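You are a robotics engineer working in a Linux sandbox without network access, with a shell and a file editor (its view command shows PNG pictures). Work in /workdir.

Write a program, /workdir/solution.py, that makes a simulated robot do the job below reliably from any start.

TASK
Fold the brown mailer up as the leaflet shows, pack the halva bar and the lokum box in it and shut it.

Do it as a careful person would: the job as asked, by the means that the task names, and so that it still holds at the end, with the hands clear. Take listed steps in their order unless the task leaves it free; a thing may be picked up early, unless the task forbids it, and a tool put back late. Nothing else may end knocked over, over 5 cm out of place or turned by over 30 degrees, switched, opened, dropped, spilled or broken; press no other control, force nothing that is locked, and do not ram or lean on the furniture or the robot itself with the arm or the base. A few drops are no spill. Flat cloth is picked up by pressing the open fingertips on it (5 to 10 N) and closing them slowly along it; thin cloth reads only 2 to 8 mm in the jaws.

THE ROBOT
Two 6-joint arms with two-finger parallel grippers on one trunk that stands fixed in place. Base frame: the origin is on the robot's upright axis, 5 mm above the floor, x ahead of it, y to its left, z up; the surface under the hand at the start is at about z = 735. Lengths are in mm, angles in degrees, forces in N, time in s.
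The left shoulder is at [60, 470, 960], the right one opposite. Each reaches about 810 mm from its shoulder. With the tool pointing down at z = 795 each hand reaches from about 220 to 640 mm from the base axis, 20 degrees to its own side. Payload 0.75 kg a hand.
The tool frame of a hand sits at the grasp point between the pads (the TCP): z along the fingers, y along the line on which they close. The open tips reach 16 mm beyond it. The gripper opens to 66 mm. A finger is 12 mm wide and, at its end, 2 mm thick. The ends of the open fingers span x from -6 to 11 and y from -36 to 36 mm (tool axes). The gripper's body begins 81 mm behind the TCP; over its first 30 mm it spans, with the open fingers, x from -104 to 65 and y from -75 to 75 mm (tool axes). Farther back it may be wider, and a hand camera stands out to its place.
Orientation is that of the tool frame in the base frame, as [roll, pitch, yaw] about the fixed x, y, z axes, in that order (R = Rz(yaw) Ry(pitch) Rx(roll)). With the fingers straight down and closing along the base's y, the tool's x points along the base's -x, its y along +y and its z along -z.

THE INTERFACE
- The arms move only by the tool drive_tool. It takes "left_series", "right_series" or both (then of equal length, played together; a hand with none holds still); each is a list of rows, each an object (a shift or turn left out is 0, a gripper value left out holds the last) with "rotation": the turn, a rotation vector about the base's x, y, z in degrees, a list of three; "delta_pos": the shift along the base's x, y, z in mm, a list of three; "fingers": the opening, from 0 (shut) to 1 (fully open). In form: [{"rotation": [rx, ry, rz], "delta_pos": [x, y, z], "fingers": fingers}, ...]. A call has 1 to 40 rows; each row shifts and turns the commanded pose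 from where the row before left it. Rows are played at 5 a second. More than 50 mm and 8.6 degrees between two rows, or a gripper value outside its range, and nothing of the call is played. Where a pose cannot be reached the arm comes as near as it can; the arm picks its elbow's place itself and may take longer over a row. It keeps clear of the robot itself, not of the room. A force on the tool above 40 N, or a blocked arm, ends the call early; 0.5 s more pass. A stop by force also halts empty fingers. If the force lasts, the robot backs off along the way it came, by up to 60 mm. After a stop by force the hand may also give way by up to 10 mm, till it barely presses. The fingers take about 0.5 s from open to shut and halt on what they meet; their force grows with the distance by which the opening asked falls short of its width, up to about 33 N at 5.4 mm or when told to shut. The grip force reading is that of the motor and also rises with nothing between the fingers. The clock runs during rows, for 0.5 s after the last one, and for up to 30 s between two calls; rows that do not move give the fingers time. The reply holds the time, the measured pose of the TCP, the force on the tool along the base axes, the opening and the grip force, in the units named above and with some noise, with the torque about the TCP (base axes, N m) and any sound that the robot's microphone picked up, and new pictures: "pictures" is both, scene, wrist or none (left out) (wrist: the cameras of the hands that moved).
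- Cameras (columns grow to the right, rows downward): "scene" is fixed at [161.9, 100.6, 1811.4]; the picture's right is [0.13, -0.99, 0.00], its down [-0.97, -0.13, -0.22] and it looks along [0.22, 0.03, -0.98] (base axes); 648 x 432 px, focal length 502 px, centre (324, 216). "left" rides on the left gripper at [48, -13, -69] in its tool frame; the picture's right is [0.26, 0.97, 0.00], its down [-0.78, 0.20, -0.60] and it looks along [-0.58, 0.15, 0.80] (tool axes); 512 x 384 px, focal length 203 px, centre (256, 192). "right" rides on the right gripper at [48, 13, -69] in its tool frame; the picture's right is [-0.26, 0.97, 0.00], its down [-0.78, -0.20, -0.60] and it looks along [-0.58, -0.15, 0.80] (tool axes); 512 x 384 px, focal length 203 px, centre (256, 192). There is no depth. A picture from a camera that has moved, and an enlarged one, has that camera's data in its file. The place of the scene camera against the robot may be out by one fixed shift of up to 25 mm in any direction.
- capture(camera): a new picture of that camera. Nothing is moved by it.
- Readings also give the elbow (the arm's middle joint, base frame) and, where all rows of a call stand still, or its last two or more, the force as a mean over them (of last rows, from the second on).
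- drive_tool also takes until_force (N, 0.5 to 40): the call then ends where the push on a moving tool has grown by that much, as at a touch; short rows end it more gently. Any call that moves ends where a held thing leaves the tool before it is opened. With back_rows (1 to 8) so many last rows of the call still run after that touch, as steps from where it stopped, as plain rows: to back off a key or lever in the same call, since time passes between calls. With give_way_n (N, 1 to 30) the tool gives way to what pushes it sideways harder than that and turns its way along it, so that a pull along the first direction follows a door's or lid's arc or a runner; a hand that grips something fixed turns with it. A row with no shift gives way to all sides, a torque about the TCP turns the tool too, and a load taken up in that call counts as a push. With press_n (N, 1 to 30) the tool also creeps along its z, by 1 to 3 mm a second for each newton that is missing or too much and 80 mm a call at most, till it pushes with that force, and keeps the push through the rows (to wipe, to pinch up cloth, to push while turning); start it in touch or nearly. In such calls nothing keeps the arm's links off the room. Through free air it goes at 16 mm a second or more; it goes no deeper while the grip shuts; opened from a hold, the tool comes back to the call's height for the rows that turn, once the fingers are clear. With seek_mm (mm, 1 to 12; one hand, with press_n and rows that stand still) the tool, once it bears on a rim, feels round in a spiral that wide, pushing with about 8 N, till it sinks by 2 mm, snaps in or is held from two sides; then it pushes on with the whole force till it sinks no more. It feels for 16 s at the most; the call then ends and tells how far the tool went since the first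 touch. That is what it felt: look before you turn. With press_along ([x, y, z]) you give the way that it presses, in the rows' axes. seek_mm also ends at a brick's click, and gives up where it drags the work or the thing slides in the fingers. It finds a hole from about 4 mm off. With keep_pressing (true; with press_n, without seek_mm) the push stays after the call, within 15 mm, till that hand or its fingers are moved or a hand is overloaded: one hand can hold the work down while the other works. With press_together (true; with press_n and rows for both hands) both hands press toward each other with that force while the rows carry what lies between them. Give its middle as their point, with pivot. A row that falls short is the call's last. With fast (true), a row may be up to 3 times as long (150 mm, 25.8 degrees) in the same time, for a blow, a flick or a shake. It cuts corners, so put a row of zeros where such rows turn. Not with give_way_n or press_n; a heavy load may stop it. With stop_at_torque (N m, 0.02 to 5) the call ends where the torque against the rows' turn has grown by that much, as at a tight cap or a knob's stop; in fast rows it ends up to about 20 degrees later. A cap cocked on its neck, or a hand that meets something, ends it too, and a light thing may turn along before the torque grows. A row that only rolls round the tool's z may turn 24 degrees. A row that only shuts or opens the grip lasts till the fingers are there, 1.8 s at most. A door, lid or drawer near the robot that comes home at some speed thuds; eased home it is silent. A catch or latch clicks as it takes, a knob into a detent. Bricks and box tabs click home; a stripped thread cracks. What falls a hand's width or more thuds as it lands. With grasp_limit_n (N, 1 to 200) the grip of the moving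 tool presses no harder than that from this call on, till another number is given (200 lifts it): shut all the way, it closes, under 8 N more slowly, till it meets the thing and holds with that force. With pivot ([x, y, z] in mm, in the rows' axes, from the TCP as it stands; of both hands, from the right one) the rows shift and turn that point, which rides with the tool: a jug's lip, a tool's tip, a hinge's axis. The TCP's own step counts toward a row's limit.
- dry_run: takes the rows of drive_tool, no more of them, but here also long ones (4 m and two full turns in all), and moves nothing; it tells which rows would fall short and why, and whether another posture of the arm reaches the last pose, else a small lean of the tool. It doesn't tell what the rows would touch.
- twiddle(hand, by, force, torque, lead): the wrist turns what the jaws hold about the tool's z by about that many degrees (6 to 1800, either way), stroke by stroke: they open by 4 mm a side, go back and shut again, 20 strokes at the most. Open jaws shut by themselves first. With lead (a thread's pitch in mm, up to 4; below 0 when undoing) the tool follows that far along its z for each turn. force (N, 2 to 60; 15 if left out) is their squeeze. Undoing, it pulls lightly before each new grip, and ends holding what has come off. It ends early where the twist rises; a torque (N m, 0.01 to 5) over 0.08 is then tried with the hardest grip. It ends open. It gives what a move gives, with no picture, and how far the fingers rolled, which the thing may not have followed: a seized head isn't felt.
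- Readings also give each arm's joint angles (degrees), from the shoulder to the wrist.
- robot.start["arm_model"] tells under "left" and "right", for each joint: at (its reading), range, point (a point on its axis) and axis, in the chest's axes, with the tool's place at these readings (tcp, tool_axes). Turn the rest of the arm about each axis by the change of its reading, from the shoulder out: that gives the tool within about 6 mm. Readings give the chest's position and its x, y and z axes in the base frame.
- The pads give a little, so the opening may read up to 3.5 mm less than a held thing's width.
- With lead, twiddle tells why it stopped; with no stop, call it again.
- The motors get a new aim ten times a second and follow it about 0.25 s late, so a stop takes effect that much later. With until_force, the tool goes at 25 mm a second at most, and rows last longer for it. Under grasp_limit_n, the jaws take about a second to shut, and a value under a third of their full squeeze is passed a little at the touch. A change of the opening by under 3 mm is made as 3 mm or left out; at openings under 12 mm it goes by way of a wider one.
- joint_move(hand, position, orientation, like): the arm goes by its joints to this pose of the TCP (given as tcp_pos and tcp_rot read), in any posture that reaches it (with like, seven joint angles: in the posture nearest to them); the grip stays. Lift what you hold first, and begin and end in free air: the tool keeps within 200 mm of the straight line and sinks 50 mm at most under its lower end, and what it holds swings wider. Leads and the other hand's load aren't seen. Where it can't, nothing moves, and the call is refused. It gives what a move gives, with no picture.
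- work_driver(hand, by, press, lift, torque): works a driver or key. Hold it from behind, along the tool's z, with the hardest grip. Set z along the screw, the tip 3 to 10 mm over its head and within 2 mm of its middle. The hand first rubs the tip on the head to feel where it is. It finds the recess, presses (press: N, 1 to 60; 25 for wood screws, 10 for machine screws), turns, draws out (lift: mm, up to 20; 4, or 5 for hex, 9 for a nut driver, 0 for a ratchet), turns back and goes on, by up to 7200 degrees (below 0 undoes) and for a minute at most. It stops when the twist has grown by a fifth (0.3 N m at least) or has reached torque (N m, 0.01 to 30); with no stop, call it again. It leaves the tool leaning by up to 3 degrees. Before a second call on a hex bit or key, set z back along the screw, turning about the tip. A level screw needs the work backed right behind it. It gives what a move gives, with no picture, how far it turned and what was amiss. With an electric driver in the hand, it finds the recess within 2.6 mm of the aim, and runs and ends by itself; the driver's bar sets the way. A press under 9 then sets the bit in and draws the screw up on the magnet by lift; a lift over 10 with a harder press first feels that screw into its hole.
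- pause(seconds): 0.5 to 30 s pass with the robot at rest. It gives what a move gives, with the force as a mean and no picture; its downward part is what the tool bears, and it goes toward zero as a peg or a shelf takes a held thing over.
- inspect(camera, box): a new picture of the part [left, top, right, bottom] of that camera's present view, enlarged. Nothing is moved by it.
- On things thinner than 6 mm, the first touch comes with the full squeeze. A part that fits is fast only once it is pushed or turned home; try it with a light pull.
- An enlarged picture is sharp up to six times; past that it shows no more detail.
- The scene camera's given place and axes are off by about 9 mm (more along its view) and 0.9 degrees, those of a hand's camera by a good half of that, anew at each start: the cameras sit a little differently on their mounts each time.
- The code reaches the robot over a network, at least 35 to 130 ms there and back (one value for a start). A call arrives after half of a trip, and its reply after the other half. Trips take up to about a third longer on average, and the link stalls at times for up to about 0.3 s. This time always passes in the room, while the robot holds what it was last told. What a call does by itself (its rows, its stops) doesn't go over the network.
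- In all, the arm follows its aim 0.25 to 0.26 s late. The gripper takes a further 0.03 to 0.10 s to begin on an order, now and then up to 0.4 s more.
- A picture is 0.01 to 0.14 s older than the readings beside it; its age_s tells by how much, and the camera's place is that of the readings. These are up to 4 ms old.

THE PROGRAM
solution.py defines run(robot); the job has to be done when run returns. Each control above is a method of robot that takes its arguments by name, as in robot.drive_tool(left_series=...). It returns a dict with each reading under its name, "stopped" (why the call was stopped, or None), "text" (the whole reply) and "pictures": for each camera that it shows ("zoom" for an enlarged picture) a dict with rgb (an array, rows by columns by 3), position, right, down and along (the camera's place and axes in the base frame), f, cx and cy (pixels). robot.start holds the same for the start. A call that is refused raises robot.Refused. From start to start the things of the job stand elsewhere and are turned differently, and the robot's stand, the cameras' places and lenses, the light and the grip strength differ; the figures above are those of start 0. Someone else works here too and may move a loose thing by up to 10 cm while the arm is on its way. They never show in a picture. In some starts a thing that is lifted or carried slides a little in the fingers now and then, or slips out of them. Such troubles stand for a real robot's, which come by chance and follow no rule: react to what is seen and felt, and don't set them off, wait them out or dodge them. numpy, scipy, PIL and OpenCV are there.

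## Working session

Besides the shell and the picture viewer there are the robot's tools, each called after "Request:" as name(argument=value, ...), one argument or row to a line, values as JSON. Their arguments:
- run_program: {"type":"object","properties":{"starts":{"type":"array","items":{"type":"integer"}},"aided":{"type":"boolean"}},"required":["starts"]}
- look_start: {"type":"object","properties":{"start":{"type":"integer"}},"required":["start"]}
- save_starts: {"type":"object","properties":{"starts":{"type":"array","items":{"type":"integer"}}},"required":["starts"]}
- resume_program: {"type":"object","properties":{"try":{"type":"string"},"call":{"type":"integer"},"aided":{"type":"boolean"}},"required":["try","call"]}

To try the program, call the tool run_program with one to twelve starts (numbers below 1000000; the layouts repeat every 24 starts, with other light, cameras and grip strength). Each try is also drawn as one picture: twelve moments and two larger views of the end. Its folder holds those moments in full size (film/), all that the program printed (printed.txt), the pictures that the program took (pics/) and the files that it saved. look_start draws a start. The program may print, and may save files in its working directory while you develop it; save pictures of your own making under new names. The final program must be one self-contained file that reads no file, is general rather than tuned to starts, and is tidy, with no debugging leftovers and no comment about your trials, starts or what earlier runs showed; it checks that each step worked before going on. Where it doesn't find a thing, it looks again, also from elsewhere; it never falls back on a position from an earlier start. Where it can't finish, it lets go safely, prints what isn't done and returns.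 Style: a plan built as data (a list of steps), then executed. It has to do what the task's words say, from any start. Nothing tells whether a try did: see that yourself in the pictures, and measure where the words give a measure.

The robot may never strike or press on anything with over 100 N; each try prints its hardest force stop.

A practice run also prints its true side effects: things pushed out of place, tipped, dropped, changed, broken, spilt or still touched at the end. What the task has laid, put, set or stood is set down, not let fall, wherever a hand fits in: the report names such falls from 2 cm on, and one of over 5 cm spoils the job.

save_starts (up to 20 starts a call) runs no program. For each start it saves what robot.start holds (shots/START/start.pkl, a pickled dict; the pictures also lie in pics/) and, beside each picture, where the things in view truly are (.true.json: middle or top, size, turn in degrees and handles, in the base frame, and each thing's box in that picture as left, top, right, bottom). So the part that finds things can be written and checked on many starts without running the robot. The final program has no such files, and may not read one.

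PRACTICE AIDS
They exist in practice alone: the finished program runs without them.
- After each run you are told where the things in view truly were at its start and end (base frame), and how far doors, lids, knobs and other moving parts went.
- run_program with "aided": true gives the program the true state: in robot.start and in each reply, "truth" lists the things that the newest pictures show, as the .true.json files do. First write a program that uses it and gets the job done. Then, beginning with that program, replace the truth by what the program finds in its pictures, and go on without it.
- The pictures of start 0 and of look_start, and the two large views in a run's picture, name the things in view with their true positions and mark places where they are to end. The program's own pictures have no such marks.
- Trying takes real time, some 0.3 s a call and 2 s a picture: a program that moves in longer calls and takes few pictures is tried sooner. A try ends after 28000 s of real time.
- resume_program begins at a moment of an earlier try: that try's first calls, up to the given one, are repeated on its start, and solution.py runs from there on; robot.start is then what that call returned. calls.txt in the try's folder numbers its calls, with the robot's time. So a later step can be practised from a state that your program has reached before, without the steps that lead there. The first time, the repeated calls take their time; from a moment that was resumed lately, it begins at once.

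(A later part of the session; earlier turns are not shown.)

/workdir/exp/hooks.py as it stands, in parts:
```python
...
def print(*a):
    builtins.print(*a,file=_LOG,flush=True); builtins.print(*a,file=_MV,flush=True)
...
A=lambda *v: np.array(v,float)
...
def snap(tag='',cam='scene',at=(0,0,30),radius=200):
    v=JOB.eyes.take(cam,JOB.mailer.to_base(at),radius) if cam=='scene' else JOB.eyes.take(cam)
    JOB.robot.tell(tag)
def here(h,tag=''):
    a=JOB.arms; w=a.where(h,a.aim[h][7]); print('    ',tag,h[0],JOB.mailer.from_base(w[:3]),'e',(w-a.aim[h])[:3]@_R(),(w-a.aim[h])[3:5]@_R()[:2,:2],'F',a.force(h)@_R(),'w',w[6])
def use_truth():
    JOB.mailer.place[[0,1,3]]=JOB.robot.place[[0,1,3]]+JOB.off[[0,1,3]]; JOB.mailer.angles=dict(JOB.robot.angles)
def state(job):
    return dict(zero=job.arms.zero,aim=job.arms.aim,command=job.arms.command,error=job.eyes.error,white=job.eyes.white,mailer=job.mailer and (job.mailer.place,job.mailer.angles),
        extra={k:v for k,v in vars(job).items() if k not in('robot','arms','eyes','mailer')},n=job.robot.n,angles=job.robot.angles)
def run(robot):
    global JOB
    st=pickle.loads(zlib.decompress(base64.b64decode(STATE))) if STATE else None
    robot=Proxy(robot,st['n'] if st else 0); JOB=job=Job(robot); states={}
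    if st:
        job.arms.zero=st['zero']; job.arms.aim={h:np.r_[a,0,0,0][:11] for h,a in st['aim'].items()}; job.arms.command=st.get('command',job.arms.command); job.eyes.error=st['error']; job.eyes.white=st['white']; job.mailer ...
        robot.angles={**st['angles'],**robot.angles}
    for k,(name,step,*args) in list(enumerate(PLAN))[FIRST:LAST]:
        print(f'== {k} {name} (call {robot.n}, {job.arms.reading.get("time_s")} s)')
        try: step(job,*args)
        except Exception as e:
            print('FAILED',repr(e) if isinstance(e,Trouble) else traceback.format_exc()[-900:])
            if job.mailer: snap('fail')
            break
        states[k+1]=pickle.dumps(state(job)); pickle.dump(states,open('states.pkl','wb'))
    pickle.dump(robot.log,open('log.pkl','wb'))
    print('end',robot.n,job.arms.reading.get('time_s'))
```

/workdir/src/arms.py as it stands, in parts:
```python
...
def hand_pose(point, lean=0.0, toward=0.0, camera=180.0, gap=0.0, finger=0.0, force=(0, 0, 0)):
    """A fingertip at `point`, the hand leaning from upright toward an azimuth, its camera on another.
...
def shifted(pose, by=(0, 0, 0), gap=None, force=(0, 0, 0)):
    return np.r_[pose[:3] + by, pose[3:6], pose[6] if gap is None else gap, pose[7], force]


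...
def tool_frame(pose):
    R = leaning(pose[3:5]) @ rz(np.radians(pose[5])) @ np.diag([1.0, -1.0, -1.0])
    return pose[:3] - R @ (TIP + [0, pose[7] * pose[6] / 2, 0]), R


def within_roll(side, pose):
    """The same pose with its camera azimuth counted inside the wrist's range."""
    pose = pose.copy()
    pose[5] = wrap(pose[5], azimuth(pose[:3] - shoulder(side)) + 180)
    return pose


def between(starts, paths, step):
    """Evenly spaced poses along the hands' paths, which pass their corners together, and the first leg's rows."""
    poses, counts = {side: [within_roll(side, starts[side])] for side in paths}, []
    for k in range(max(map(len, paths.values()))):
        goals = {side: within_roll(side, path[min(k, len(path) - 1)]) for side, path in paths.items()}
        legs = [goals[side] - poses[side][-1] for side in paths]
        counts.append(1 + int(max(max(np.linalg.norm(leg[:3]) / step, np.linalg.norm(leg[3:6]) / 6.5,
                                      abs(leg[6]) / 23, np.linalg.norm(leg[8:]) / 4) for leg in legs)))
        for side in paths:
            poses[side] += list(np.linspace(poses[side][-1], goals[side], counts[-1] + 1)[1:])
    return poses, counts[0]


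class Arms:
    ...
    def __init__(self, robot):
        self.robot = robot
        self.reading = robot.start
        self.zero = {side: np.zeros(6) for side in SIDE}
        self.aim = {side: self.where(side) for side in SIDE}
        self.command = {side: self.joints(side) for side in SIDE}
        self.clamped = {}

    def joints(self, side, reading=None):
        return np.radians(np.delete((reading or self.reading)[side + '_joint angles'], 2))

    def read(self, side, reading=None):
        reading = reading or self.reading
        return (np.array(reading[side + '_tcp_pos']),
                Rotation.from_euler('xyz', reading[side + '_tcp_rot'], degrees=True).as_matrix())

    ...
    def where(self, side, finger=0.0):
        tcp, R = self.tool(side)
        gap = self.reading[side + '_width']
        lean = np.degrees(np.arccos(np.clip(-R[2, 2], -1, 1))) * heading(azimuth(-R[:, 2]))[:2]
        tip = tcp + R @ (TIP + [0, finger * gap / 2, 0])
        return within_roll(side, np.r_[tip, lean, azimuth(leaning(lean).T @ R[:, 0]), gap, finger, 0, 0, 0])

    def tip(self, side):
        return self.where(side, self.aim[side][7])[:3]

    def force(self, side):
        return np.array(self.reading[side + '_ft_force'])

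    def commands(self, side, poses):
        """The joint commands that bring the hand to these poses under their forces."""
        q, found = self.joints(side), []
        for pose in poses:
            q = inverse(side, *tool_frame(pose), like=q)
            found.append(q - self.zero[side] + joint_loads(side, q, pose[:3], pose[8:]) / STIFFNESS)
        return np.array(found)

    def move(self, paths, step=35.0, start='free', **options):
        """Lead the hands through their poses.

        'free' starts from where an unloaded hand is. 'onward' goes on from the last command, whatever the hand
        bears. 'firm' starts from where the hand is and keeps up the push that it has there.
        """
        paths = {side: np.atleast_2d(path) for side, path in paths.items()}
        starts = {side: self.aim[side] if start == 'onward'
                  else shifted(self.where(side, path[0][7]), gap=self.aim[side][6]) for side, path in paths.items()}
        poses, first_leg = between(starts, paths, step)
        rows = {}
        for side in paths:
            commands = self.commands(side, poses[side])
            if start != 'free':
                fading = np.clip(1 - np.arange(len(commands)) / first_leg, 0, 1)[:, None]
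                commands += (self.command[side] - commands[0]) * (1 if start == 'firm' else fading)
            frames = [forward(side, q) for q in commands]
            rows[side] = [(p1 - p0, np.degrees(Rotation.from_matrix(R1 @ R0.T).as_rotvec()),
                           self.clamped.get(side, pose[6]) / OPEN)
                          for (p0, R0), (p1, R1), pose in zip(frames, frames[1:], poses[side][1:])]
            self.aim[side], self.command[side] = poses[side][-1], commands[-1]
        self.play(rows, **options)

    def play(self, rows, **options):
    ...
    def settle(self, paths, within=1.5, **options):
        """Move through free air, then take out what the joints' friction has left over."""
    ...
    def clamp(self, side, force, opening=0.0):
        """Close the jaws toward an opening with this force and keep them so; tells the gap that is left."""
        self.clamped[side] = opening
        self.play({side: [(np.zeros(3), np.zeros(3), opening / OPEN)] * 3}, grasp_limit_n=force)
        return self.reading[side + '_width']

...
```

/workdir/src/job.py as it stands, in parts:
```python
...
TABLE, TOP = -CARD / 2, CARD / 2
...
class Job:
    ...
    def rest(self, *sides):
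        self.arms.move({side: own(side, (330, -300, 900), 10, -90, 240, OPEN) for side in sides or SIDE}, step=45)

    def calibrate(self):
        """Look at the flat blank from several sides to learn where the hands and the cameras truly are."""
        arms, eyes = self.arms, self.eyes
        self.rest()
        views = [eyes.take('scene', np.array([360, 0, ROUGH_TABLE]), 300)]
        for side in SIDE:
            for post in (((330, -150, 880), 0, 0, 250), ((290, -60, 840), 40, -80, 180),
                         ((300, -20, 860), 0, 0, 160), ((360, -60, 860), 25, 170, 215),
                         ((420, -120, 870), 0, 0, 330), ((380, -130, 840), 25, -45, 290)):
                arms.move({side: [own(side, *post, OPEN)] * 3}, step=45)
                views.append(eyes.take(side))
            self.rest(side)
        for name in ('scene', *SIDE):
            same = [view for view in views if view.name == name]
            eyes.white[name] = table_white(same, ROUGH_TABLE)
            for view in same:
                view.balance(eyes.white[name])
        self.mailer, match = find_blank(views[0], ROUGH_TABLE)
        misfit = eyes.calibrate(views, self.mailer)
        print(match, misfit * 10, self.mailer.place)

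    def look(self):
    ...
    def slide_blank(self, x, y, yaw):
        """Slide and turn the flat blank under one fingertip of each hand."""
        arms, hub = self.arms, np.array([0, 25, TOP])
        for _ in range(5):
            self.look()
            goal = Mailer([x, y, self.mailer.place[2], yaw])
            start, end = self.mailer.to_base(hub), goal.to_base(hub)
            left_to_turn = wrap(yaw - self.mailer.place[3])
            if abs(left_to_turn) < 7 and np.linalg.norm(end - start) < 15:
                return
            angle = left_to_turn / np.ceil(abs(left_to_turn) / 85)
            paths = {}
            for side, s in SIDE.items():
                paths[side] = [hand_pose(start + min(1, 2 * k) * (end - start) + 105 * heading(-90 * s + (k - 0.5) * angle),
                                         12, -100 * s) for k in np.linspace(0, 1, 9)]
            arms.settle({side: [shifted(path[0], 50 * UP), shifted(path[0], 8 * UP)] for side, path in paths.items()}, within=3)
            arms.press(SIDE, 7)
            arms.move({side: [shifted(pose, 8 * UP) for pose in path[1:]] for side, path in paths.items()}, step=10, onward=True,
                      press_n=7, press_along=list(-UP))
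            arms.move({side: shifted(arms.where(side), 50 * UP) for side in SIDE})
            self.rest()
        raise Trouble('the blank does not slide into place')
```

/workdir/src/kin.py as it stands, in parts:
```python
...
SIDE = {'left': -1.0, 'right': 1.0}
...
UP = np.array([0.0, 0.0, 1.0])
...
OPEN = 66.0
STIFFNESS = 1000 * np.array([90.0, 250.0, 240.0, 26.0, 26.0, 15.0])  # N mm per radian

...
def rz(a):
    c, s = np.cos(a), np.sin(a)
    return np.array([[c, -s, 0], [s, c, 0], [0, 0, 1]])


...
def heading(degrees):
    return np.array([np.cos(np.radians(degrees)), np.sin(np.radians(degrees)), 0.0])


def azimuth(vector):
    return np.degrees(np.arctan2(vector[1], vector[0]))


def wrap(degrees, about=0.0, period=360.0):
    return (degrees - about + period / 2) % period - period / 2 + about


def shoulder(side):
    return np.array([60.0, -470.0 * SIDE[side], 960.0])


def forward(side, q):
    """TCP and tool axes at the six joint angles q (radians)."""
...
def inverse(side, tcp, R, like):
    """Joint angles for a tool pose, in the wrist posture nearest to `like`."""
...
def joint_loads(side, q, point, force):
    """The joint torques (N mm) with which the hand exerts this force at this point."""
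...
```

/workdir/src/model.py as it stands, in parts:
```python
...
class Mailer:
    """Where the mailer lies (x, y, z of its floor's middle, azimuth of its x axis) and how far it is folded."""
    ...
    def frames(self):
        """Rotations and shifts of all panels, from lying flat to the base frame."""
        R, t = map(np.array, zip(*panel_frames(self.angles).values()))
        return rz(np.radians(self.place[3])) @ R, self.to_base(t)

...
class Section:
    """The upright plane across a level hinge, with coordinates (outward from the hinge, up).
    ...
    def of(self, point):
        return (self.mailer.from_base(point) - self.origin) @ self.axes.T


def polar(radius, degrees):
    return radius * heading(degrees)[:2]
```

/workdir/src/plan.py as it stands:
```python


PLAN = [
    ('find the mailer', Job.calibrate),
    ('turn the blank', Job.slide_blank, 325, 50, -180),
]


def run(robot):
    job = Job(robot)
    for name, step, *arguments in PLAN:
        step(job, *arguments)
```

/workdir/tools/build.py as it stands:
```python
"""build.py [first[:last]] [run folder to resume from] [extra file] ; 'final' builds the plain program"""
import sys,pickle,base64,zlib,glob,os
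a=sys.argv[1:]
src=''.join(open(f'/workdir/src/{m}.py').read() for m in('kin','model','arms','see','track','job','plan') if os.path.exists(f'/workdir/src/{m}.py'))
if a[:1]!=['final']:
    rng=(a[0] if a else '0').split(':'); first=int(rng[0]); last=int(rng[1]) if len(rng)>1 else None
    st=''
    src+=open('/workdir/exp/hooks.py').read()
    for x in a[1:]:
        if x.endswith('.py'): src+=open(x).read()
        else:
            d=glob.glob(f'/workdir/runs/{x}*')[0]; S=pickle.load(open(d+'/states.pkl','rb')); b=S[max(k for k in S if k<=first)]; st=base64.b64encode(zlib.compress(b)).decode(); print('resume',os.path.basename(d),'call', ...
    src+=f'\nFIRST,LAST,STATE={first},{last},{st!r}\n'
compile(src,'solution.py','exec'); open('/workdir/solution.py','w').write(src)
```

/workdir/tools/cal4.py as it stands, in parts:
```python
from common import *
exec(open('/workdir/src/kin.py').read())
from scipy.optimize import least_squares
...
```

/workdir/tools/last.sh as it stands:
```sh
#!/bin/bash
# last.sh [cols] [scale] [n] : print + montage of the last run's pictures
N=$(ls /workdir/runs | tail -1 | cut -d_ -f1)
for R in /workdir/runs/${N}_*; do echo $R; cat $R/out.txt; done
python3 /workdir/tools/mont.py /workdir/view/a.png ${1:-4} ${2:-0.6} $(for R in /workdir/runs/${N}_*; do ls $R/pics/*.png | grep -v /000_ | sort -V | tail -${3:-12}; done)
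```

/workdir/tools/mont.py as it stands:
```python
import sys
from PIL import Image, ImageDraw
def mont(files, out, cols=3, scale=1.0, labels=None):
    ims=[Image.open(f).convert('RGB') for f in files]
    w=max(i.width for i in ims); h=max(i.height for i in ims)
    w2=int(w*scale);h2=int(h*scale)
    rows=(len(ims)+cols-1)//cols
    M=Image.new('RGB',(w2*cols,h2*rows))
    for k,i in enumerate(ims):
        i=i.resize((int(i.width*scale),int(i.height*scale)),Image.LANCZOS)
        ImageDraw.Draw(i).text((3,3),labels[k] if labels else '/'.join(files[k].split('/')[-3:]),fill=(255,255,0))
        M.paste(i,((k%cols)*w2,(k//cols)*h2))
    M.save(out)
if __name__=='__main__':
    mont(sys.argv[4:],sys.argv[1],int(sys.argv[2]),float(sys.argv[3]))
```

View /workdir/view/a.png

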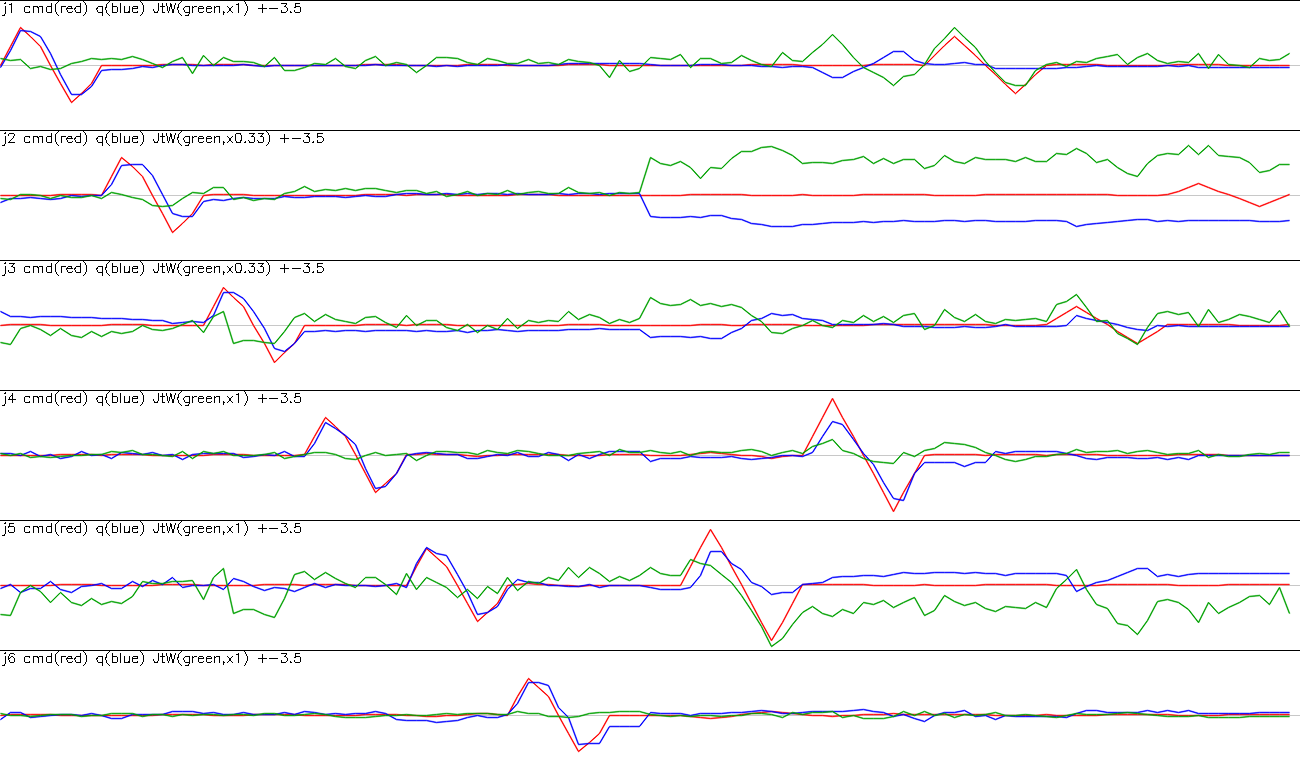

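```bash
cd /workdir && python3 - <<'EOF'
s=open('src/kin.py').read()
s=s.replace("[90.0, 250.0, 240.0, 26.0, 26.0, 15.0]","[82.0, 250.0, 240.0, 45.0, 80.0, 20.0]")
open('src/kin.py','w').write(s)
s=open('src/arms.py').read()
s=s.replace("""        self.clamped = {}
""","""        self.lag = {side: np.zeros(6) for side in SIDE}
        self.sense = {side: np.zeros(6) for side in SIDE}
        self.clamped = {}
""")
s=s.replace('''        """The joint commands that bring the hand to these poses under their forces."""
        q, found = self.joints(side), []
        for pose in poses:
            q = inverse(side, *tool_frame(pose), like=q)
            found.append(q - self.zero[side] + joint_loads(side, q, pose[:3], pose[8:]) / STIFFNESS)
        return np.array(found)
''','''        """The joint commands that bring the hand to these poses, against their forces and the joints' friction."""
        q, found = inverse(side, *tool_frame(poses[0]), like=self.joints(side)), []
        for pose in poses:
            before, q = q, inverse(side, *tool_frame(pose), like=q)
            self.sense[side] = np.clip(self.sense[side] + np.degrees(q - before) / 0.1, -1, 1)
            found.append(q - self.zero[side] + self.lag[side] * self.sense[side]
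                         + joint_loads(side, q, pose[:3], pose[8:]) / STIFFNESS)
        return np.array(found)

    def measure_lag(self):
        """Rock all joints to and fro to learn how far friction keeps each behind its command."""
        swing, reached = np.radians(3), {side: [] for side in SIDE}
        for way in (-1, 1, -1, 1):
            rows = {}
            for side in SIDE:
                goal = self.command[side] + way * swing
                rows[side] = [(*shift_and_turn(forward(side, self.command[side]), forward(side, goal)), 1)]
                self.command[side], self.sense[side] = goal, np.full(6, way)
            self.play(rows)
            for side in SIDE:
                reached[side].append(self.joints(side))
        for side in SIDE:
            self.lag[side] = np.clip(0.45 * (swing - np.abs(np.diff(reached[side], axis=0)).mean(0)), 0, 0.02)
''')
s=s.replace('''            rows[side] = [(p1 - p0, np.degrees(Rotation.from_matrix(R1 @ R0.T).as_rotvec()),
                           self.clamped.get(side, pose[6]) / OPEN)
                          for (p0, R0), (p1, R1), pose in zip(frames, frames[1:], poses[side][1:])]
''','''            rows[side] = [(*shift_and_turn(before, after), self.clamped.get(side, pose[6]) / OPEN)
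                          for before, after, pose in zip(frames, frames[1:], poses[side][1:])]
''')
s=s.replace('''def within_roll(''','''def shift_and_turn(before, after):
    return after[0] - before[0], np.degrees(Rotation.from_matrix(after[1] @ before[1].T).as_rotvec())


def within_roll(''')
open('src/arms.py','w').write(s)
s=open('src/job.py').read()
a=s.index("            paths = {}\n"); b=s.index("            self.rest()\n        raise")
s=s[:a]+'''            paths = {}
            for side, s in SIDE.items():
                points = np.array([start + k * (end - start) + 100 * heading(-90 * s + (k - 0.5) * angle)
                                   for k in np.linspace(0, 1, 9)])
                ways = np.gradient(points, axis=0)
                ways /= np.linalg.norm(ways, axis=1, keepdims=True) + 0.3
                paths[side] = [hand_pose(point, 15, -100 * s, force=2.5 * way - 5 * UP)
                               for point, way in zip(points, ways)]
            arms.settle({side: [shifted(path[0], 50 * UP), shifted(path[0], 6 * UP)] for side, path in paths.items()})
            arms.move({side: [shifted(path[0]), shifted(path[0], force=-5 * UP), *path, shifted(path[-1], force=-5 * UP),
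                              shifted(path[-1]), shifted(path[-1], 40 * UP)] for side, path in paths.items()},
                      step=12, start='onward')
'''+s[b:]
s=s.replace("            goal = Mailer([x, y","            print(self.mailer.place)\n            goal = Mailer([x, y")
s=s.replace("""        self.rest()
        views =""","""        self.rest()
        arms.measure_lag()
        print(np.degrees(arms.lag['left']) * 10, np.degrees(arms.lag['right']) * 10)
        views =""")
open('src/job.py','w').write(s)
s=open('src/plan.py').read()
s=s.replace("325, 50, -180","330, 100, -180")
open('src/plan.py','w').write(s)
s=open('exp/hooks.py').read()
s=s.replace("dict(zero=job.arms.zero,aim=job.arms.aim,command=job.arms.command,","dict(arms={k:v for k,v in vars(job.arms).items() if k not in('robot','reading')},")
s=s.replace("job.arms.zero=st['zero']; job.arms.aim={h:np.r_[a,0,0,0][:11] for h,a in st['aim'].items()}; job.arms.command=st.get('command',job.arms.command);","vars(job.arms).update(st['arms']);")
open('exp/hooks.py','w').write(s)
EOF
cat > exp/x.py <<'EOF'
def pinch_lift(job,h,S,L,lean=55,grip=12,press=20):
    arms=job.arms
    arms.settle({h:[S.pose(A(L+5,50),6,OPEN,1),S.pose(A(L+5,TABLE+5),6,OPEN,1)]})
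    arms.move({h:[S.pose(A(L+5,TABLE),6,OPEN,1,(0,-2)),S.pose(A(L,TABLE),6,OPEN,1,(-2,-2))]},start='onward'); here(h,'edge')
    arms.move({h:[S.pose(A(L,TABLE),2,OPEN,1,(0,-press))]},start='onward'); here(h,'down')
    gap=arms.clamp(h,grip,45); here(h,'shut'); snap('shut',h)
    at=S.of(arms.where(h,-S.camera)[:3]); print('inner',at)
    arms.aim[h]=S.pose(at,2,gap,-1,(0,-press))
    arms.move({h:[S.pose(at+A(0,2*np.sin(np.radians(-l))),l,gap+l*l*at[0]/5000,-1,(0,-press)) for l in np.linspace(0,-lean,6)]},start='onward'); here(h,'up'); snap('up',h)
    arms.move({h:shifted(arms.aim[h],force=-12*UP)},start='onward')
    arms.clamped.clear()
    arms.move({h:[S.pose(at+A(0,2),-lean,OPEN,-1,(0,-6)),S.pose(at+A(0,2),-lean,OPEN,-1),S.pose(at+A(-5,30),-lean,OPEN,-1),S.pose(at+A(0,70),-20,OPEN,-1)]},start='onward'); snap('free',h)
def lift(job):
    job.look(); job.off=job.mailer.place-job.robot.place; job.off[3]=wrap(job.off[3]); print(job.off)
    pinch_lift(job,'left',Section(job.mailer,'front',1,0),51)
def over(job):
    snap('','left'); use_truth(); h='left'; arms=job.arms; S=Section(job.mailer,'front',1,25)
    a=max(job.mailer['front'],36)
    arms.settle({h:[S.pose(A(70,80),90-a,30),S.pose(polar(75,a),90-a,30),S.pose(polar(42,a),90-a,30)]})
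    gap=arms.clamp(h,25); here(h,'grip'); arms.aim[h][6]=gap
    arms.move({h:[S.pose(polar(42,t),90-t,gap,0,(0,-6)) for t in np.linspace(a,138,10)]},start='onward'); here(h); snap('turned',h)
    arms.clamped.clear()
    def P(t,l,g,f): return S.pose(polar(42,t)+polar(1.5,t-90),l,g,1,(0,-f))
    arms.aim[h]=P(138,-48,gap,6)
    arms.move({h:[P(138,-35,20,10),P(140,-15,40,12)]},start='onward'); here(h); snap('tip',h)
    arms.move({h:[P(t,-5,40,12) for t in (150,160)]},start='onward'); here(h); snap('pressed',h)
    arms.move({h:[P(t,l,40,f) for t,l,f in ((150,0,10),(135,0,8),(120,0,6),(105,10,3),(90,20,0),(70,20,0))]+[S.pose(A(20,90),10,40,1)]},start='onward'); here(h); snap('done',h)
PLAN+=[('lift',lift),('over',over)]
EOF
python3 tools/build.py 0 exp/x.py
```

```text
(no output)
```

Request:
run_program(
  starts=[16],
  aided=true,
)

```text
start 16: the program ran to its end; ended at 123 s after 69 calls; force stops 0; side effects: none; picture: runs/021_start16/film.png
truly, at the start (base frame, mm): brown mailer middle [293.0, -2.0, 738.0], turned -90.0 degrees; halva bar middle [266.0, 358.0, 745.0], turned -101.0 degrees; brown mailer inside top [297.0, -2.0, 739.0], turned -90.0 degrees; lokum box middle [466.0, -291.0, 746.0], turned -17.0 degrees; brown mailer right back ear middle [382.0, -123.0, 738.0], turned to 0.0 degrees (shut 90.0, open 0.0); brown mailer right outer wall middle [293.0, -131.0, 738.0], turned to -0.0 degrees (shut 90.0, open 0.0); brown mailer right wall top middle [294.0, -165.0, 738.0], turned to 0.0 degrees (shut 90.0, open 0.0); brown mailer right inner wall middle [294.0, -199.0, 738.0], turned to 0.0 degrees (shut 90.0, open 0.0); brown mailer back wall middle [382.0, -2.0, 738.0], turned to -0.0 degrees (shut 90.0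, open 0.0); brown mailer right front ear middle [205.0, -124.0, 738.0], turned to -0.0 degrees (shut 90.0, open 0.0); brown mailer right lid wing middle [472.0, -111.0, 738.0], turned to 0.0 degrees (shut 90.0, open 0.0); brown mailer lid middle [470.0, -2.0, 738.0], turned to -0.0 degrees (shut 90.0, open 0.0); brown mailer front wall middle [204.0, -3.0, 738.0], turned to 0.0 degrees (shut 90.0, open 0.0); brown mailer left back ear middle [380.0, 119.0, 738.0], turned to 0.0 degrees (shut 90.0, open 0.0); brown mailer left outer wall middle [292.0, 127.0, 738.0], turned to -0.0 degrees (shut 90.0, open 0.0); brown mailer left wall top middle [292.0, 160.0, 738.0], turned to 0.0 degrees (shut 90.0, open 0.0)
truly, at the end (base frame, mm): brown mailer middle [349.0, 101.0, 738.0], turned -168.0 degrees; halva bar middle [266.0, 358.0, 745.0], turned -101.0 degrees; brown mailer inside top [350.0, 97.0, 739.0], turned -168.0 degrees; lokum box middle [466.0, -291.0, 746.0], turned -17.0 degrees; brown mailer front wall middle [331.0, 188.0, 738.0], turned to 0.0 degrees (shut 90.0, open 0.0); brown mailer left front ear middle [450.0, 212.0, 738.0], turned to 0.0 degrees (shut 90.0, open 0.0); brown mailer tuck flap middle [401.0, -155.0, 738.0], turned to 0.0 degrees (shut 90.0, open 0.0); brown mailer right front ear middle [213.0, 163.0, 738.0], turned to 0.1 degrees (shut 90.0, open 0.0); brown mailer right lid wing middle [277.0, -96.0, 738.0], turned to 0.1 degrees (shut 90.0, open 0.0); brown mailer left outer wall middle [475.0, 127.0, 738.0], turned to 0.0 degrees (shut 90.0, open 0.0); brown mailer left wall top middle [508.0, 134.0, 738.0], turned to 0.1 degrees (shut 90.0, open 0.0); brown mailer lid middle [384.0, -73.0, 738.0], turned to 0.0 degrees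 (shut 90.0, open 0.0); brown mailer right outer wall middle [222.0, 75.0, 738.0], turned to 0.0 degrees (shut 90.0, open 0.0); brown mailer left inner wall middle [541.0, 140.0, 738.0], turned to -0.0 degrees (shut 90.0, open 0.0); brown mailer right wall top middle [189.0, 69.0, 738.0], turned to 0.0 degrees (shut 90.0, open 0.0); brown mailer back wall middle [367.0, 13.0, 738.0], turned to -0.0 degrees (shut 90.0, open 0.0)
truly, parts that move: brown mailer right back ear turns from 90 (shut) to 0 (open) degrees: 0 at the start, 0 to 0.1 on the way, 0 at the end; brown mailer right outer wall turns from 90 (shut) to 0 (open) degrees: -0 at the start, -0 to -0 on the way, 0 at the end; brown mailer right wall top turns from 90 (shut) to 0 (open) degrees: 0 at the start, 0 to 0 on the way, 0 at the end; brown mailer right inner wall turns from 90 (shut) to 0 (open) degrees: 0 at the start, 0 to 0 on the way, 0 at the end; brown mailer back wall turns from 90 (shut) to 0 (open) degrees: -0 at the start, -0 to -0 on the way, -0 at the end; brown mailer right front ear turns from 90 (shut) to 0 (open) degrees: -0 at the start, -0 to 0.1 on the way, 0.1 at the end; brown mailer right lid wing turns from 90 (shut) to 0 (open) degrees: 0 at the start, 0 to 0.1 on the way, 0.1 at the end; brown mailer lid turns from 90 (shut) to 0 (open) degrees: -0 at the start, -0 to 0.1 on the way, 0 at the end
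```

```bash
cd /workdir && tools/last.sh 4 0.55 8; head -40 runs/021*/moves.txt | cut -c1-150
```

```text
/workdir/runs/021_start16
== 0 find the mailer (call 1, 0.0 s)
[2.4 6.8 2.3 3.  2.3 1.2] [3.2 6.3 1.8 1.9 2.4 2.1]
0.8634172677993774 [4.1 4.2 3.  3.8 2.6 4.8 5.  4.7 2.9 2.6 1.9 3.1 5.6] [290.   -2.8 739.6 -89.7]
== 1 turn the blank (call 33, 50.7 s)
[289.6  -2.8 739.6 -89.7]
[ 296.8   62.9  739.6 -115. ]
[ 339.7   72.2  739.6 -142.8]
[ 356.9   90.1  739.6 -153.3]
[ 348.7   96.3  739.6 -162.1]
FAILED Trouble('the blank does not slide into place')
69   TRUE fail [ 349.  101.  738. -168.]  
end 69 122.7
== 0 find the mailer (call 1, 0.0 s)
2   l [327.9 298.4 906.2] e[-2.1 -1.6  6.2] F[ 0.4 -0.6  3.2] w66.0 r [ 329.6 -298.2  904. ] e[-0.4  1.8  4. ] F[ 6.1  3.7 -0.7] w66.0
[2.4 6.8 2.3 3.  2.3 1.2] [3.2 6.3 1.8 1.9 2.4 2.1]
8   l [324.9 153.1 873.4] e[-5.1  3.1 -6.6] F[-5.7  7.6 -1.2] w66.0
10   l [294.2  55.2 841.1] e[ 4.2 -4.8  1.1] F[ 1.7 -0.9  4.7] w66.0
12   l [300.2  23.9 854.8] e[ 0.2  3.9 -5.2] F[-5.1 11.2  0.2] w66.0
14   l [359.7  57.4 861.6] e[-0.3 -2.6  1.6] F[  5.8 -11.1  -2.3] w66.0
16   l [416.5 120.4 869.5] e[-3.5  0.4 -0.5] F[-10.    9.5  -0.6] w66.0
18   l [383.1 128.6 841.2] e[ 3.1 -1.4  1.2] F[ 7.6 -5.6 -1.5] w66.0
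20   l [333.3 299.7 906.8] e[ 3.3 -0.3  6.8] F[ 7.1 -4.   0. ] w66.0
21   r [ 326.3 -151.5  876.3] e[-3.7 -1.5 -3.7] F[-5.1 -7.2  0.1] w66.0
23   r [295.1 -57.9 839.2] e[ 5.1  2.1 -0.8] F[1.1 2.  2.9] w66.0
25   r [295.7 -24.4 854.4] e[-4.3 -4.4 -5.6] F[ -4.3 -10.2  -1. ] w66.0
27   r [362.8 -57.1 862.5] e[2.8 2.9 2.5] F[ 5.4 10.  -2.5] w66.0
29   r [ 415.7 -121.2  869.1] e[-4.3 -1.2 -0.9] F[-3.5 -3.2  0.7] w66.0
31   r [ 382.  -128.3  840.9] e[2.  1.7 0.9] F[5.5 4.7 0.1] w66.0
33   r [ 331.  -299.1  907.8] e[1.  0.9 7.8] F[5.6 3.7 0.8] w66.0
0.8634172677993774 [4.1 4.2 3.  3.8 2.6 4.8 5.  4.7 2.9 2.6 1.9 3.1 5.6] [290.   -2.8 739.6 -89.7]
== 1 turn the blank (call 33, 50.7 s)
[289.6  -2.8 739.6 -89.7]
35   l [-100.5  -16.6    3.8] e[-7.9 -3.8 -3.7] F[-0.6 -0.2  2.5] w0.0 r [98.2 59.9  1.7] e[ 5.6 -3.  -5.8] F[ 3.6 -1.8  7.1] w0.0
36   l [-91.9 -15.2   5.4] e[ 0.7 -2.3 -2.1] F[-5.7 -5.3  3.2] w0.0 r [92.8 60.4  5.4] e[ 0.3 -2.4 -2.1] F[-1.2  0.2 -3.7] w0.0
37   l [-91.2 -11.4   8. ] e[1.4 1.5 0.5] F[ 3.2  0.7 -5.1] w0.0 r [93.5 63.6  5.8] e[ 1.   0.7 -1.7] F[-0.  -1.3 -4.7] w0.0
38   l [-93.2 -12.8   7.6] e[-0.6  0.1  0.1] F[ 4.5  2.6 -5.7] w0.0 r [91.6 64.6  8.6] e[-1.   1.8  1.1] F[-4.2  2.9 -4.9] w0.0
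39   l [-168.7   77.9   40.1] e[ 1.  -1.9 -1.4] F[-0.1 -1.2 -4.4] w0.0 r [16.1  3.7 41.3] e[ 1.6  1.9 -0.2] F[ 0.1  0.3 -5.6] w0.0
40   l [-296.7   45.5  166.7] e[5.9 3.3 6.4] F[ 4.4  5.9 -1.2] w66.0 r [289.1  40.4 171.4] e[-8.3  1.8 11. ] F[-4.3  4.9 -1. ] w65.8
[ 296.8   62.9  739.6 -115. ]
42   l [-58.3 -64.1   2.6] e[-4.5 -4.8 -4.9] F[ 0.  -2.2  3.5] w0.0 r [ 58.7 108.1   1.8] e[ 4.9 -1.2 -5.7] F[10.2 -1.9  9.6] w0.0
43   l [-53.4 -59.6   6.2] e[ 0.4 -0.2 -1.3] F[ 0.8 -2.  -4.4] w0.0 r [ 54.9 109.3   3.9] e[ 1.1 -0.  -3.6] F[ 2.1 -1.6 -1.9] w0.0
44   r [ 54.6 109.7   4.7] e[ 0.9  0.4 -2.8] F[-4.6  0.1 -5.9] w0.0
45   r [ 54.8 109.    7.2] e[ 1.  -0.3 -0.3] F[ 0.2 -0.6 -5.3] w0.0
46   l [-122.5   37.7   39.2] e[ 1.6 -0.5 -2.3] F[-0.  -3.  -4.7] w0.0 r [74.6 12.8 42.3] e[0.4 1.  0.8] F[-2.   0.7 -5.1] w0.0
47   l [-225.3  -65.1  168.9] e[3.7 4.9 8.6] F[ 1.   7.4 -0.9] w66.0 r [306.9 181.8 173.3] e[-8.2 -1.5 12.9] F[-5.6  3.8 -0.7] w65.8
[ 339.7   72.2  739.6 -142.8]
49   l [-32.  -75.8   1.4] e[-0.1 -6.  -6.1] F[-0.8 -4.8  8.1] w0.0 r [ 36.1 123.2   1.8] e[ 4.2  3.4 -5.7] F[12.4  5.  14.6] w0.0
50   l [-31.  -69.2   8. ] e[0.9 0.6 0.5] F[ 1.7 -1.4 -5.3] w0.0 r [ 30.  120.3   3.4] e[-1.9  0.6 -4.1] F[-5.6 -2.4 -2.9] w0.0
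51   r [ 33.3 121.1   3.2] e[ 1.5  1.3 -4.3] F[-8.  -1.2 -5.2] w0.0
52   r [ 33.2 120.    7.3] e[ 1.3  0.2 -0.2] F[-5.8 -0.1 -4.8] w0.0
53   l [-77.5 -65.4  41.5] e[-0.8 -1.1  0. ] F[ 0.  -0.3 -5.9] w0.0 r [92.5 45.4 44.2] e[ 3.8 -2.7  2.7] F[ 0.6  0.3 -5.4] w0.0
54   l [-130.7 -179.8  164.7] e[-0.7  7.6  4.4] F[-3.   6.9 -0.3] w66.0 r [228.8 289.7 171.6] e[-3.9 -0.9 11.2] F[-7.4  0.3 -0.7] w66.0
```

View /workdir/view/a.png

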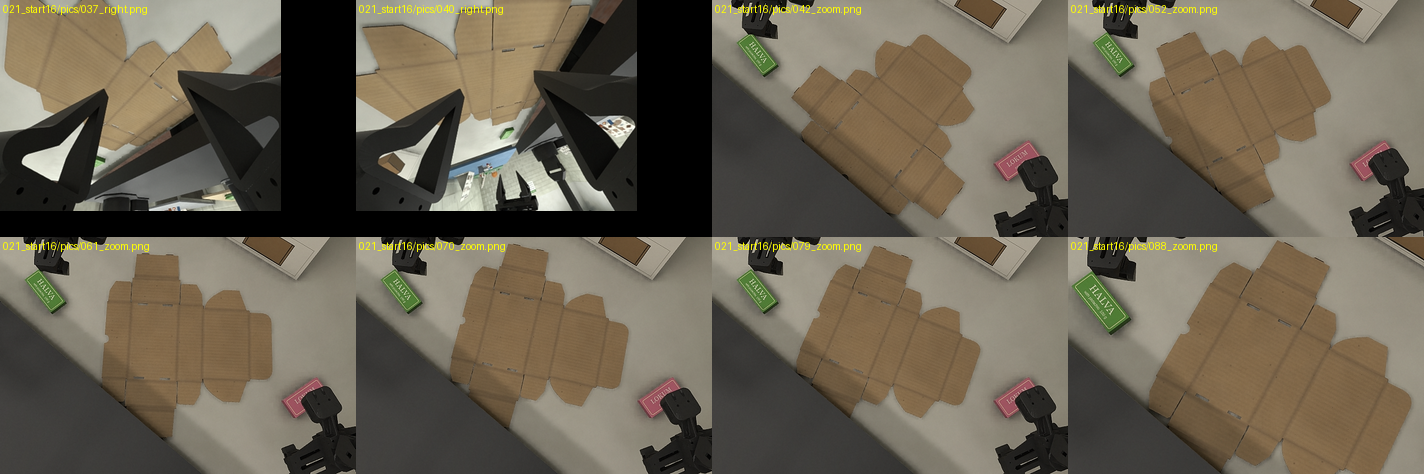

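```bash
cd /workdir && python3 - <<'EOF'
s=open('src/arms.py').read()
s=s.replace('''    return poses, counts[0]
''','''    for row in poses.values():
        if step > 12:
            row[-1:-1] = [row[-2] + k * (row[-1] - row[-2]) for k in (0.5, 0.78, 0.93)]
    return poses, counts[0]
''')
s=s.replace('''                rows[side] = [(*shift_and_turn(forward(side, self.command[side]), forward(side, goal)), 1)]
''','''                shift, rotation = shift_and_turn(forward(side, self.command[side]), forward(side, goal))
                rows[side] = [(shift / 5, rotation / 5, 1)] * 5
''').replace("np.radians(3), {side","np.radians(2.5), {side")
open('src/arms.py','w').write(s)
EOF
cp exp/x.py exp/x_front.py; cat > exp/x.py <<'EOF'
def mu(job):
    job.look(); arms,m=job.arms,job.mailer; h='left'
    def drag(p,N):
        az=azimuth(p[:3]-shoulder(h)); R=rz(np.radians(az))
        arms.settle({h:[shifted(p,50*UP),shifted(p,5*UP)]}); arms.move({h:[p,shifted(p,force=-N*UP)]},start='onward')
        for d in (15,30,40,-15,-30,-40,0):
            arms.move({h:[shifted(p,R@A(0,d,0),force=-N*UP)]*3},start='onward',step=6); print(d,(arms.tip(h)-p[:3])@R,arms.force(h)@R)
            if abs(d)==40: snap('',h)
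        arms.move({h:[p,shifted(p,50*UP)]},start='onward')
    drag(m.pose((0,20,TOP),15,-90,0),12); job.rest(); job.look(); m=job.mailer
    hold=m.pose((0,150,TOP),15,90,0); arms.settle({'right':[shifted(hold,50*UP),shifted(hold,5*UP)]}); arms.move({'right':[hold,shifted(hold,force=-25*UP)]},start='onward'); here('right')
    drag(m.pose((0,20,TOP),15,-90,0),12)
    drag(hand_pose(A(400,290,m.place[2]+TABLE)),12)
PLAN[1:]=[('mu',mu)]
EOF
python3 tools/build.py 1 021 exp/x.py
```

```text
resume 021_start16 call 33
```

Request:
resume_program(
  try="021_start16",
  call=69,
  aided=true,
)

```text
start 16: the program ran to its end; ended at 212 s after 51 calls; force stops 0; side effects: sweet box lid is still touched; picture: runs/022_start16/film.png
truly, at the start (base frame, mm): brown mailer middle [293.0, -2.0, 738.0], turned -90.0 degrees; halva bar middle [266.0, 358.0, 745.0], turned -101.0 degrees; brown mailer inside top [297.0, -2.0, 739.0], turned -90.0 degrees; lokum box middle [466.0, -291.0, 746.0], turned -17.0 degrees; brown mailer right back ear middle [382.0, -123.0, 738.0], turned to 0.0 degrees (shut 90.0, open 0.0); brown mailer right outer wall middle [293.0, -131.0, 738.0], turned to -0.0 degrees (shut 90.0, open 0.0); brown mailer right wall top middle [294.0, -165.0, 738.0], turned to 0.0 degrees (shut 90.0, open 0.0); brown mailer right inner wall middle [294.0, -199.0, 738.0], turned to 0.0 degrees (shut 90.0, open 0.0); brown mailer back wall middle [382.0, -2.0, 738.0], turned to -0.0 degrees (shut 90.0, open 0.0); brown mailer right front ear middle [205.0, -124.0, 738.0], turned to -0.0 degrees (shut 90.0, open 0.0); brown mailer right lid wing middle [472.0, -111.0, 738.0], turned to 0.0 degrees (shut 90.0, open 0.0); brown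 mailer lid middle [470.0, -2.0, 738.0], turned to -0.0 degrees (shut 90.0, open 0.0); brown mailer front wall middle [204.0, -3.0, 738.0], turned to 0.0 degrees (shut 90.0, open 0.0); brown mailer left back ear middle [380.0, 119.0, 738.0], turned to 0.0 degrees (shut 90.0, open 0.0); brown mailer left outer wall middle [292.0, 127.0, 738.0], turned to -0.0 degrees (shut 90.0, open 0.0); brown mailer left wall top middle [292.0, 160.0, 738.0], turned to 0.0 degrees (shut 90.0, open 0.0)
truly, at the end (base frame, mm): brown mailer middle [347.0, 101.0, 738.0], turned -168.0 degrees; halva bar middle [266.0, 358.0, 745.0], turned -101.0 degrees; brown mailer inside top [347.0, 97.0, 739.0], turned -168.0 degrees; lokum box middle [466.0, -291.0, 746.0], turned -17.0 degrees; brown mailer lid middle [384.0, -73.0, 738.0], turned to 0.0 degrees (shut 90.0, open 0.0); brown mailer back wall middle [365.0, 13.0, 738.0], turned to -0.0 degrees (shut 90.0, open 0.0); brown mailer tuck flap middle [401.0, -155.0, 738.0], turned to 0.0 degrees (shut 90.0, open 0.0); brown mailer left front ear middle [447.0, 212.0, 738.0], turned to 0.0 degrees (shut 90.0, open 0.0); brown mailer left lid wing middle [491.0, -51.0, 738.0], turned to 0.1 degrees (shut 90.0, open 0.0); brown mailer right lid wing middle [277.0, -97.0, 738.0], turned to 0.1 degrees (shut 90.0, open 0.0); brown mailer left back ear middle [484.0, 40.0, 738.0], turned to 0.0 degrees (shut 90.0, open 0.0); brown mailer right back ear middle [247.0, -11.0, 738.0], turned to 0.0 degrees (shut 90.0, open 0.0); brown mailer front wall middle [328.0, 188.0, 738.0], turned to 0.0 degrees (shut 90.0, open 0.0); brown mailer left outer wall middle [473.0, 128.0, 738.0], turned to 0.0 degrees (shut 90.0, open 0.0); brown mailer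 left wall top middle [506.0, 135.0, 738.0], turned to 0.1 degrees (shut 90.0, open 0.0); brown mailer right outer wall middle [220.0, 74.0, 738.0], turned to 0.0 degrees (shut 90.0, open 0.0)
truly, parts that move: brown mailer right back ear turns from 90 (shut) to 0 (open) degrees: 0 at the start, 0 to 0.1 on the way, 0 at the end; brown mailer right outer wall turns from 90 (shut) to 0 (open) degrees: -0 at the start, -0 to -0 on the way, 0 at the end; brown mailer right wall top turns from 90 (shut) to 0 (open) degrees: 0 at the start, 0 to 0 on the way, 0 at the end; brown mailer right inner wall turns from 90 (shut) to 0 (open) degrees: 0 at the start, 0 to 0 on the way, 0 at the end; brown mailer back wall turns from 90 (shut) to 0 (open) degrees: -0 at the start, -0 to -0 on the way, -0 at the end; brown mailer right front ear turns from 90 (shut) to 0 (open) degrees: -0 at the start, -0 to 0.1 on the way, 0.1 at the end; brown mailer right lid wing turns from 90 (shut) to 0 (open) degrees: 0 at the start, 0 to 0.1 on the way, 0.1 at the end; brown mailer lid turns from 90 (shut) to 0 (open) degrees: -0 at the start, -0 to 0.1 on the way, 0 at the end
```

```bash
cd /workdir && cat runs/022*/out.txt; grep -n " e\[" runs/022*/moves.txt | awk 'NR<=3 || (NR>=11 && NR<=19)' | cut -c1-150
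```

```text
== 1 mu (call 34, 122.8 s)
15 [-0.9  1.7 -0.3] [-3.3 -5.1 13.5]
30 [-2.4  7.5 -0.1] [-3.9 -7.4 16. ]
40 [-2.6 15.9 -0.2] [-5.9 -8.3 18. ]
44   TRUE  [ 359.  110.  738. -169.]  
-15 [-4.2 -2.4 -0.2] [4.5 3.4 5.3]
-30 [ -4.6 -18.2  -0.2] [-2.6  3.4  9. ]
-40 [ -4.7 -26.3  -0.2] [-6.7  3.7  8. ]
48   TRUE  [ 332.   90.  738. -168.]  
0 [ -5.7 -10.3  -0.3] [-7.  -2.7 10.6]
      r [ -1.5 150.9   1.5] e [-1.5  0.9  0. ] [0.1 0.1] F [-3.6 -1.9 26. ] w 0.0
15 [-0.2  0.1 -0.2] [-1.2 -5.2 12.4]
30 [-0.3  0.2 -0.3] [ -3.7 -10.5  14.7]
40 [-0.6  7.8 -0.1] [ -4.5 -10.6  13.1]
65   TRUE  [ 347.  101.  738. -168.]  
-15 [-0.7  1.4 -0.2] [6.3 5.8 3.3]
-30 [ -1.4 -13.6  -0.3] [3.5 4.4 3.5]
-40 [ -1.1 -25.   -0.2] [3.  3.5 4.8]
69   TRUE  [ 347.  101.  738. -168.]  
0 [ -3.6 -23.   -0.3] [-8.  -7.8 11.1]
15 [-1.1  0.5  0.4] [-1.4 -5.8 20. ]
30 [-1.3  0.8  0.8] [ -4.4 -12.6  18.1]
40 [-1.6  1.1  0.8] [ -6.1 -17.6  19.5]
78   TRUE  [ 347.  101.  738. -168.]  
-15 [-0.7  0.6  0.6] [6.3 8.1 6.7]
-30 [-1.  -2.8  0.5] [-2.3 13.3 13.1]
-40 [-0.9 -3.7  0.4] [-4.9 17.4 20.1]
82   TRUE  [ 347.  101.  738. -168.]  
0 [-1.4 -3.6  0.7] [ 6.2 -2.1  4.3]
end 84 211.8
2:36   l [ 3.3 16.2  3.4] e[ 3.3 -3.8 -3.1] F[0.5 1.  2.8] w0.0
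3:37   l [-0.3 18.7  5.2] e[-0.3 -1.3 -1.3] F[ 3.  -2.9 -0.2] w0.0
4:38   l [-0.4 21.5  6.4] e[-0.4  1.5 -0.1] F[-0.5  2.9 -4.9] w0.0
18:47   l [25.8 26.9  1.3] e[-10.4 -10.   -0.2] F[-0.5 -7.6  8. ] w0.0
21:49   l [11.7 19.2  1.2] e[11.7 -0.8 -0.3] F[ 5.5 -5.2 10.6] w0.0
23:50   l [-0.1 16.8 49.6] e[-0.1 -3.2 -1.9] F[ 0.7 -1.1 -5.3] w0.0
24:51   l [ -26.4 -191.3  170.3] e[-1.4  7.   9.9] F[-4.3  6.1 -1. ] w66.0 r [ 94.7 388.6 161.2] e[-0.9 -0.9  0.8] F[-6.8 -0.7  0.6] w66.0
25:53   r [  4.1 152.7   1.6] e[ 4.1  2.7 -4.9] F[ 7.7  7.  12.2] w0.0
26:54   r [ -0.1 149.6   3.7] e[-0.1 -0.4 -2.8] F[ 3.7  0.3 -1.7] w0.0
27:55   r [  0.8 150.1   4.2] e[ 0.8  0.1 -2.3] F[-2.2 -2.3 -3.6] w0.0
28:56   r [  0.4 152.6   3.7] e[ 0.4  2.6 -2.8] F[-3.4 -2.7 -4.7] w0.0
29:57   r [ -1.5 150.9   1.5] e[-1.5  0.9  0. ] F[-3.6 -1.9 26. ] w0.0
```

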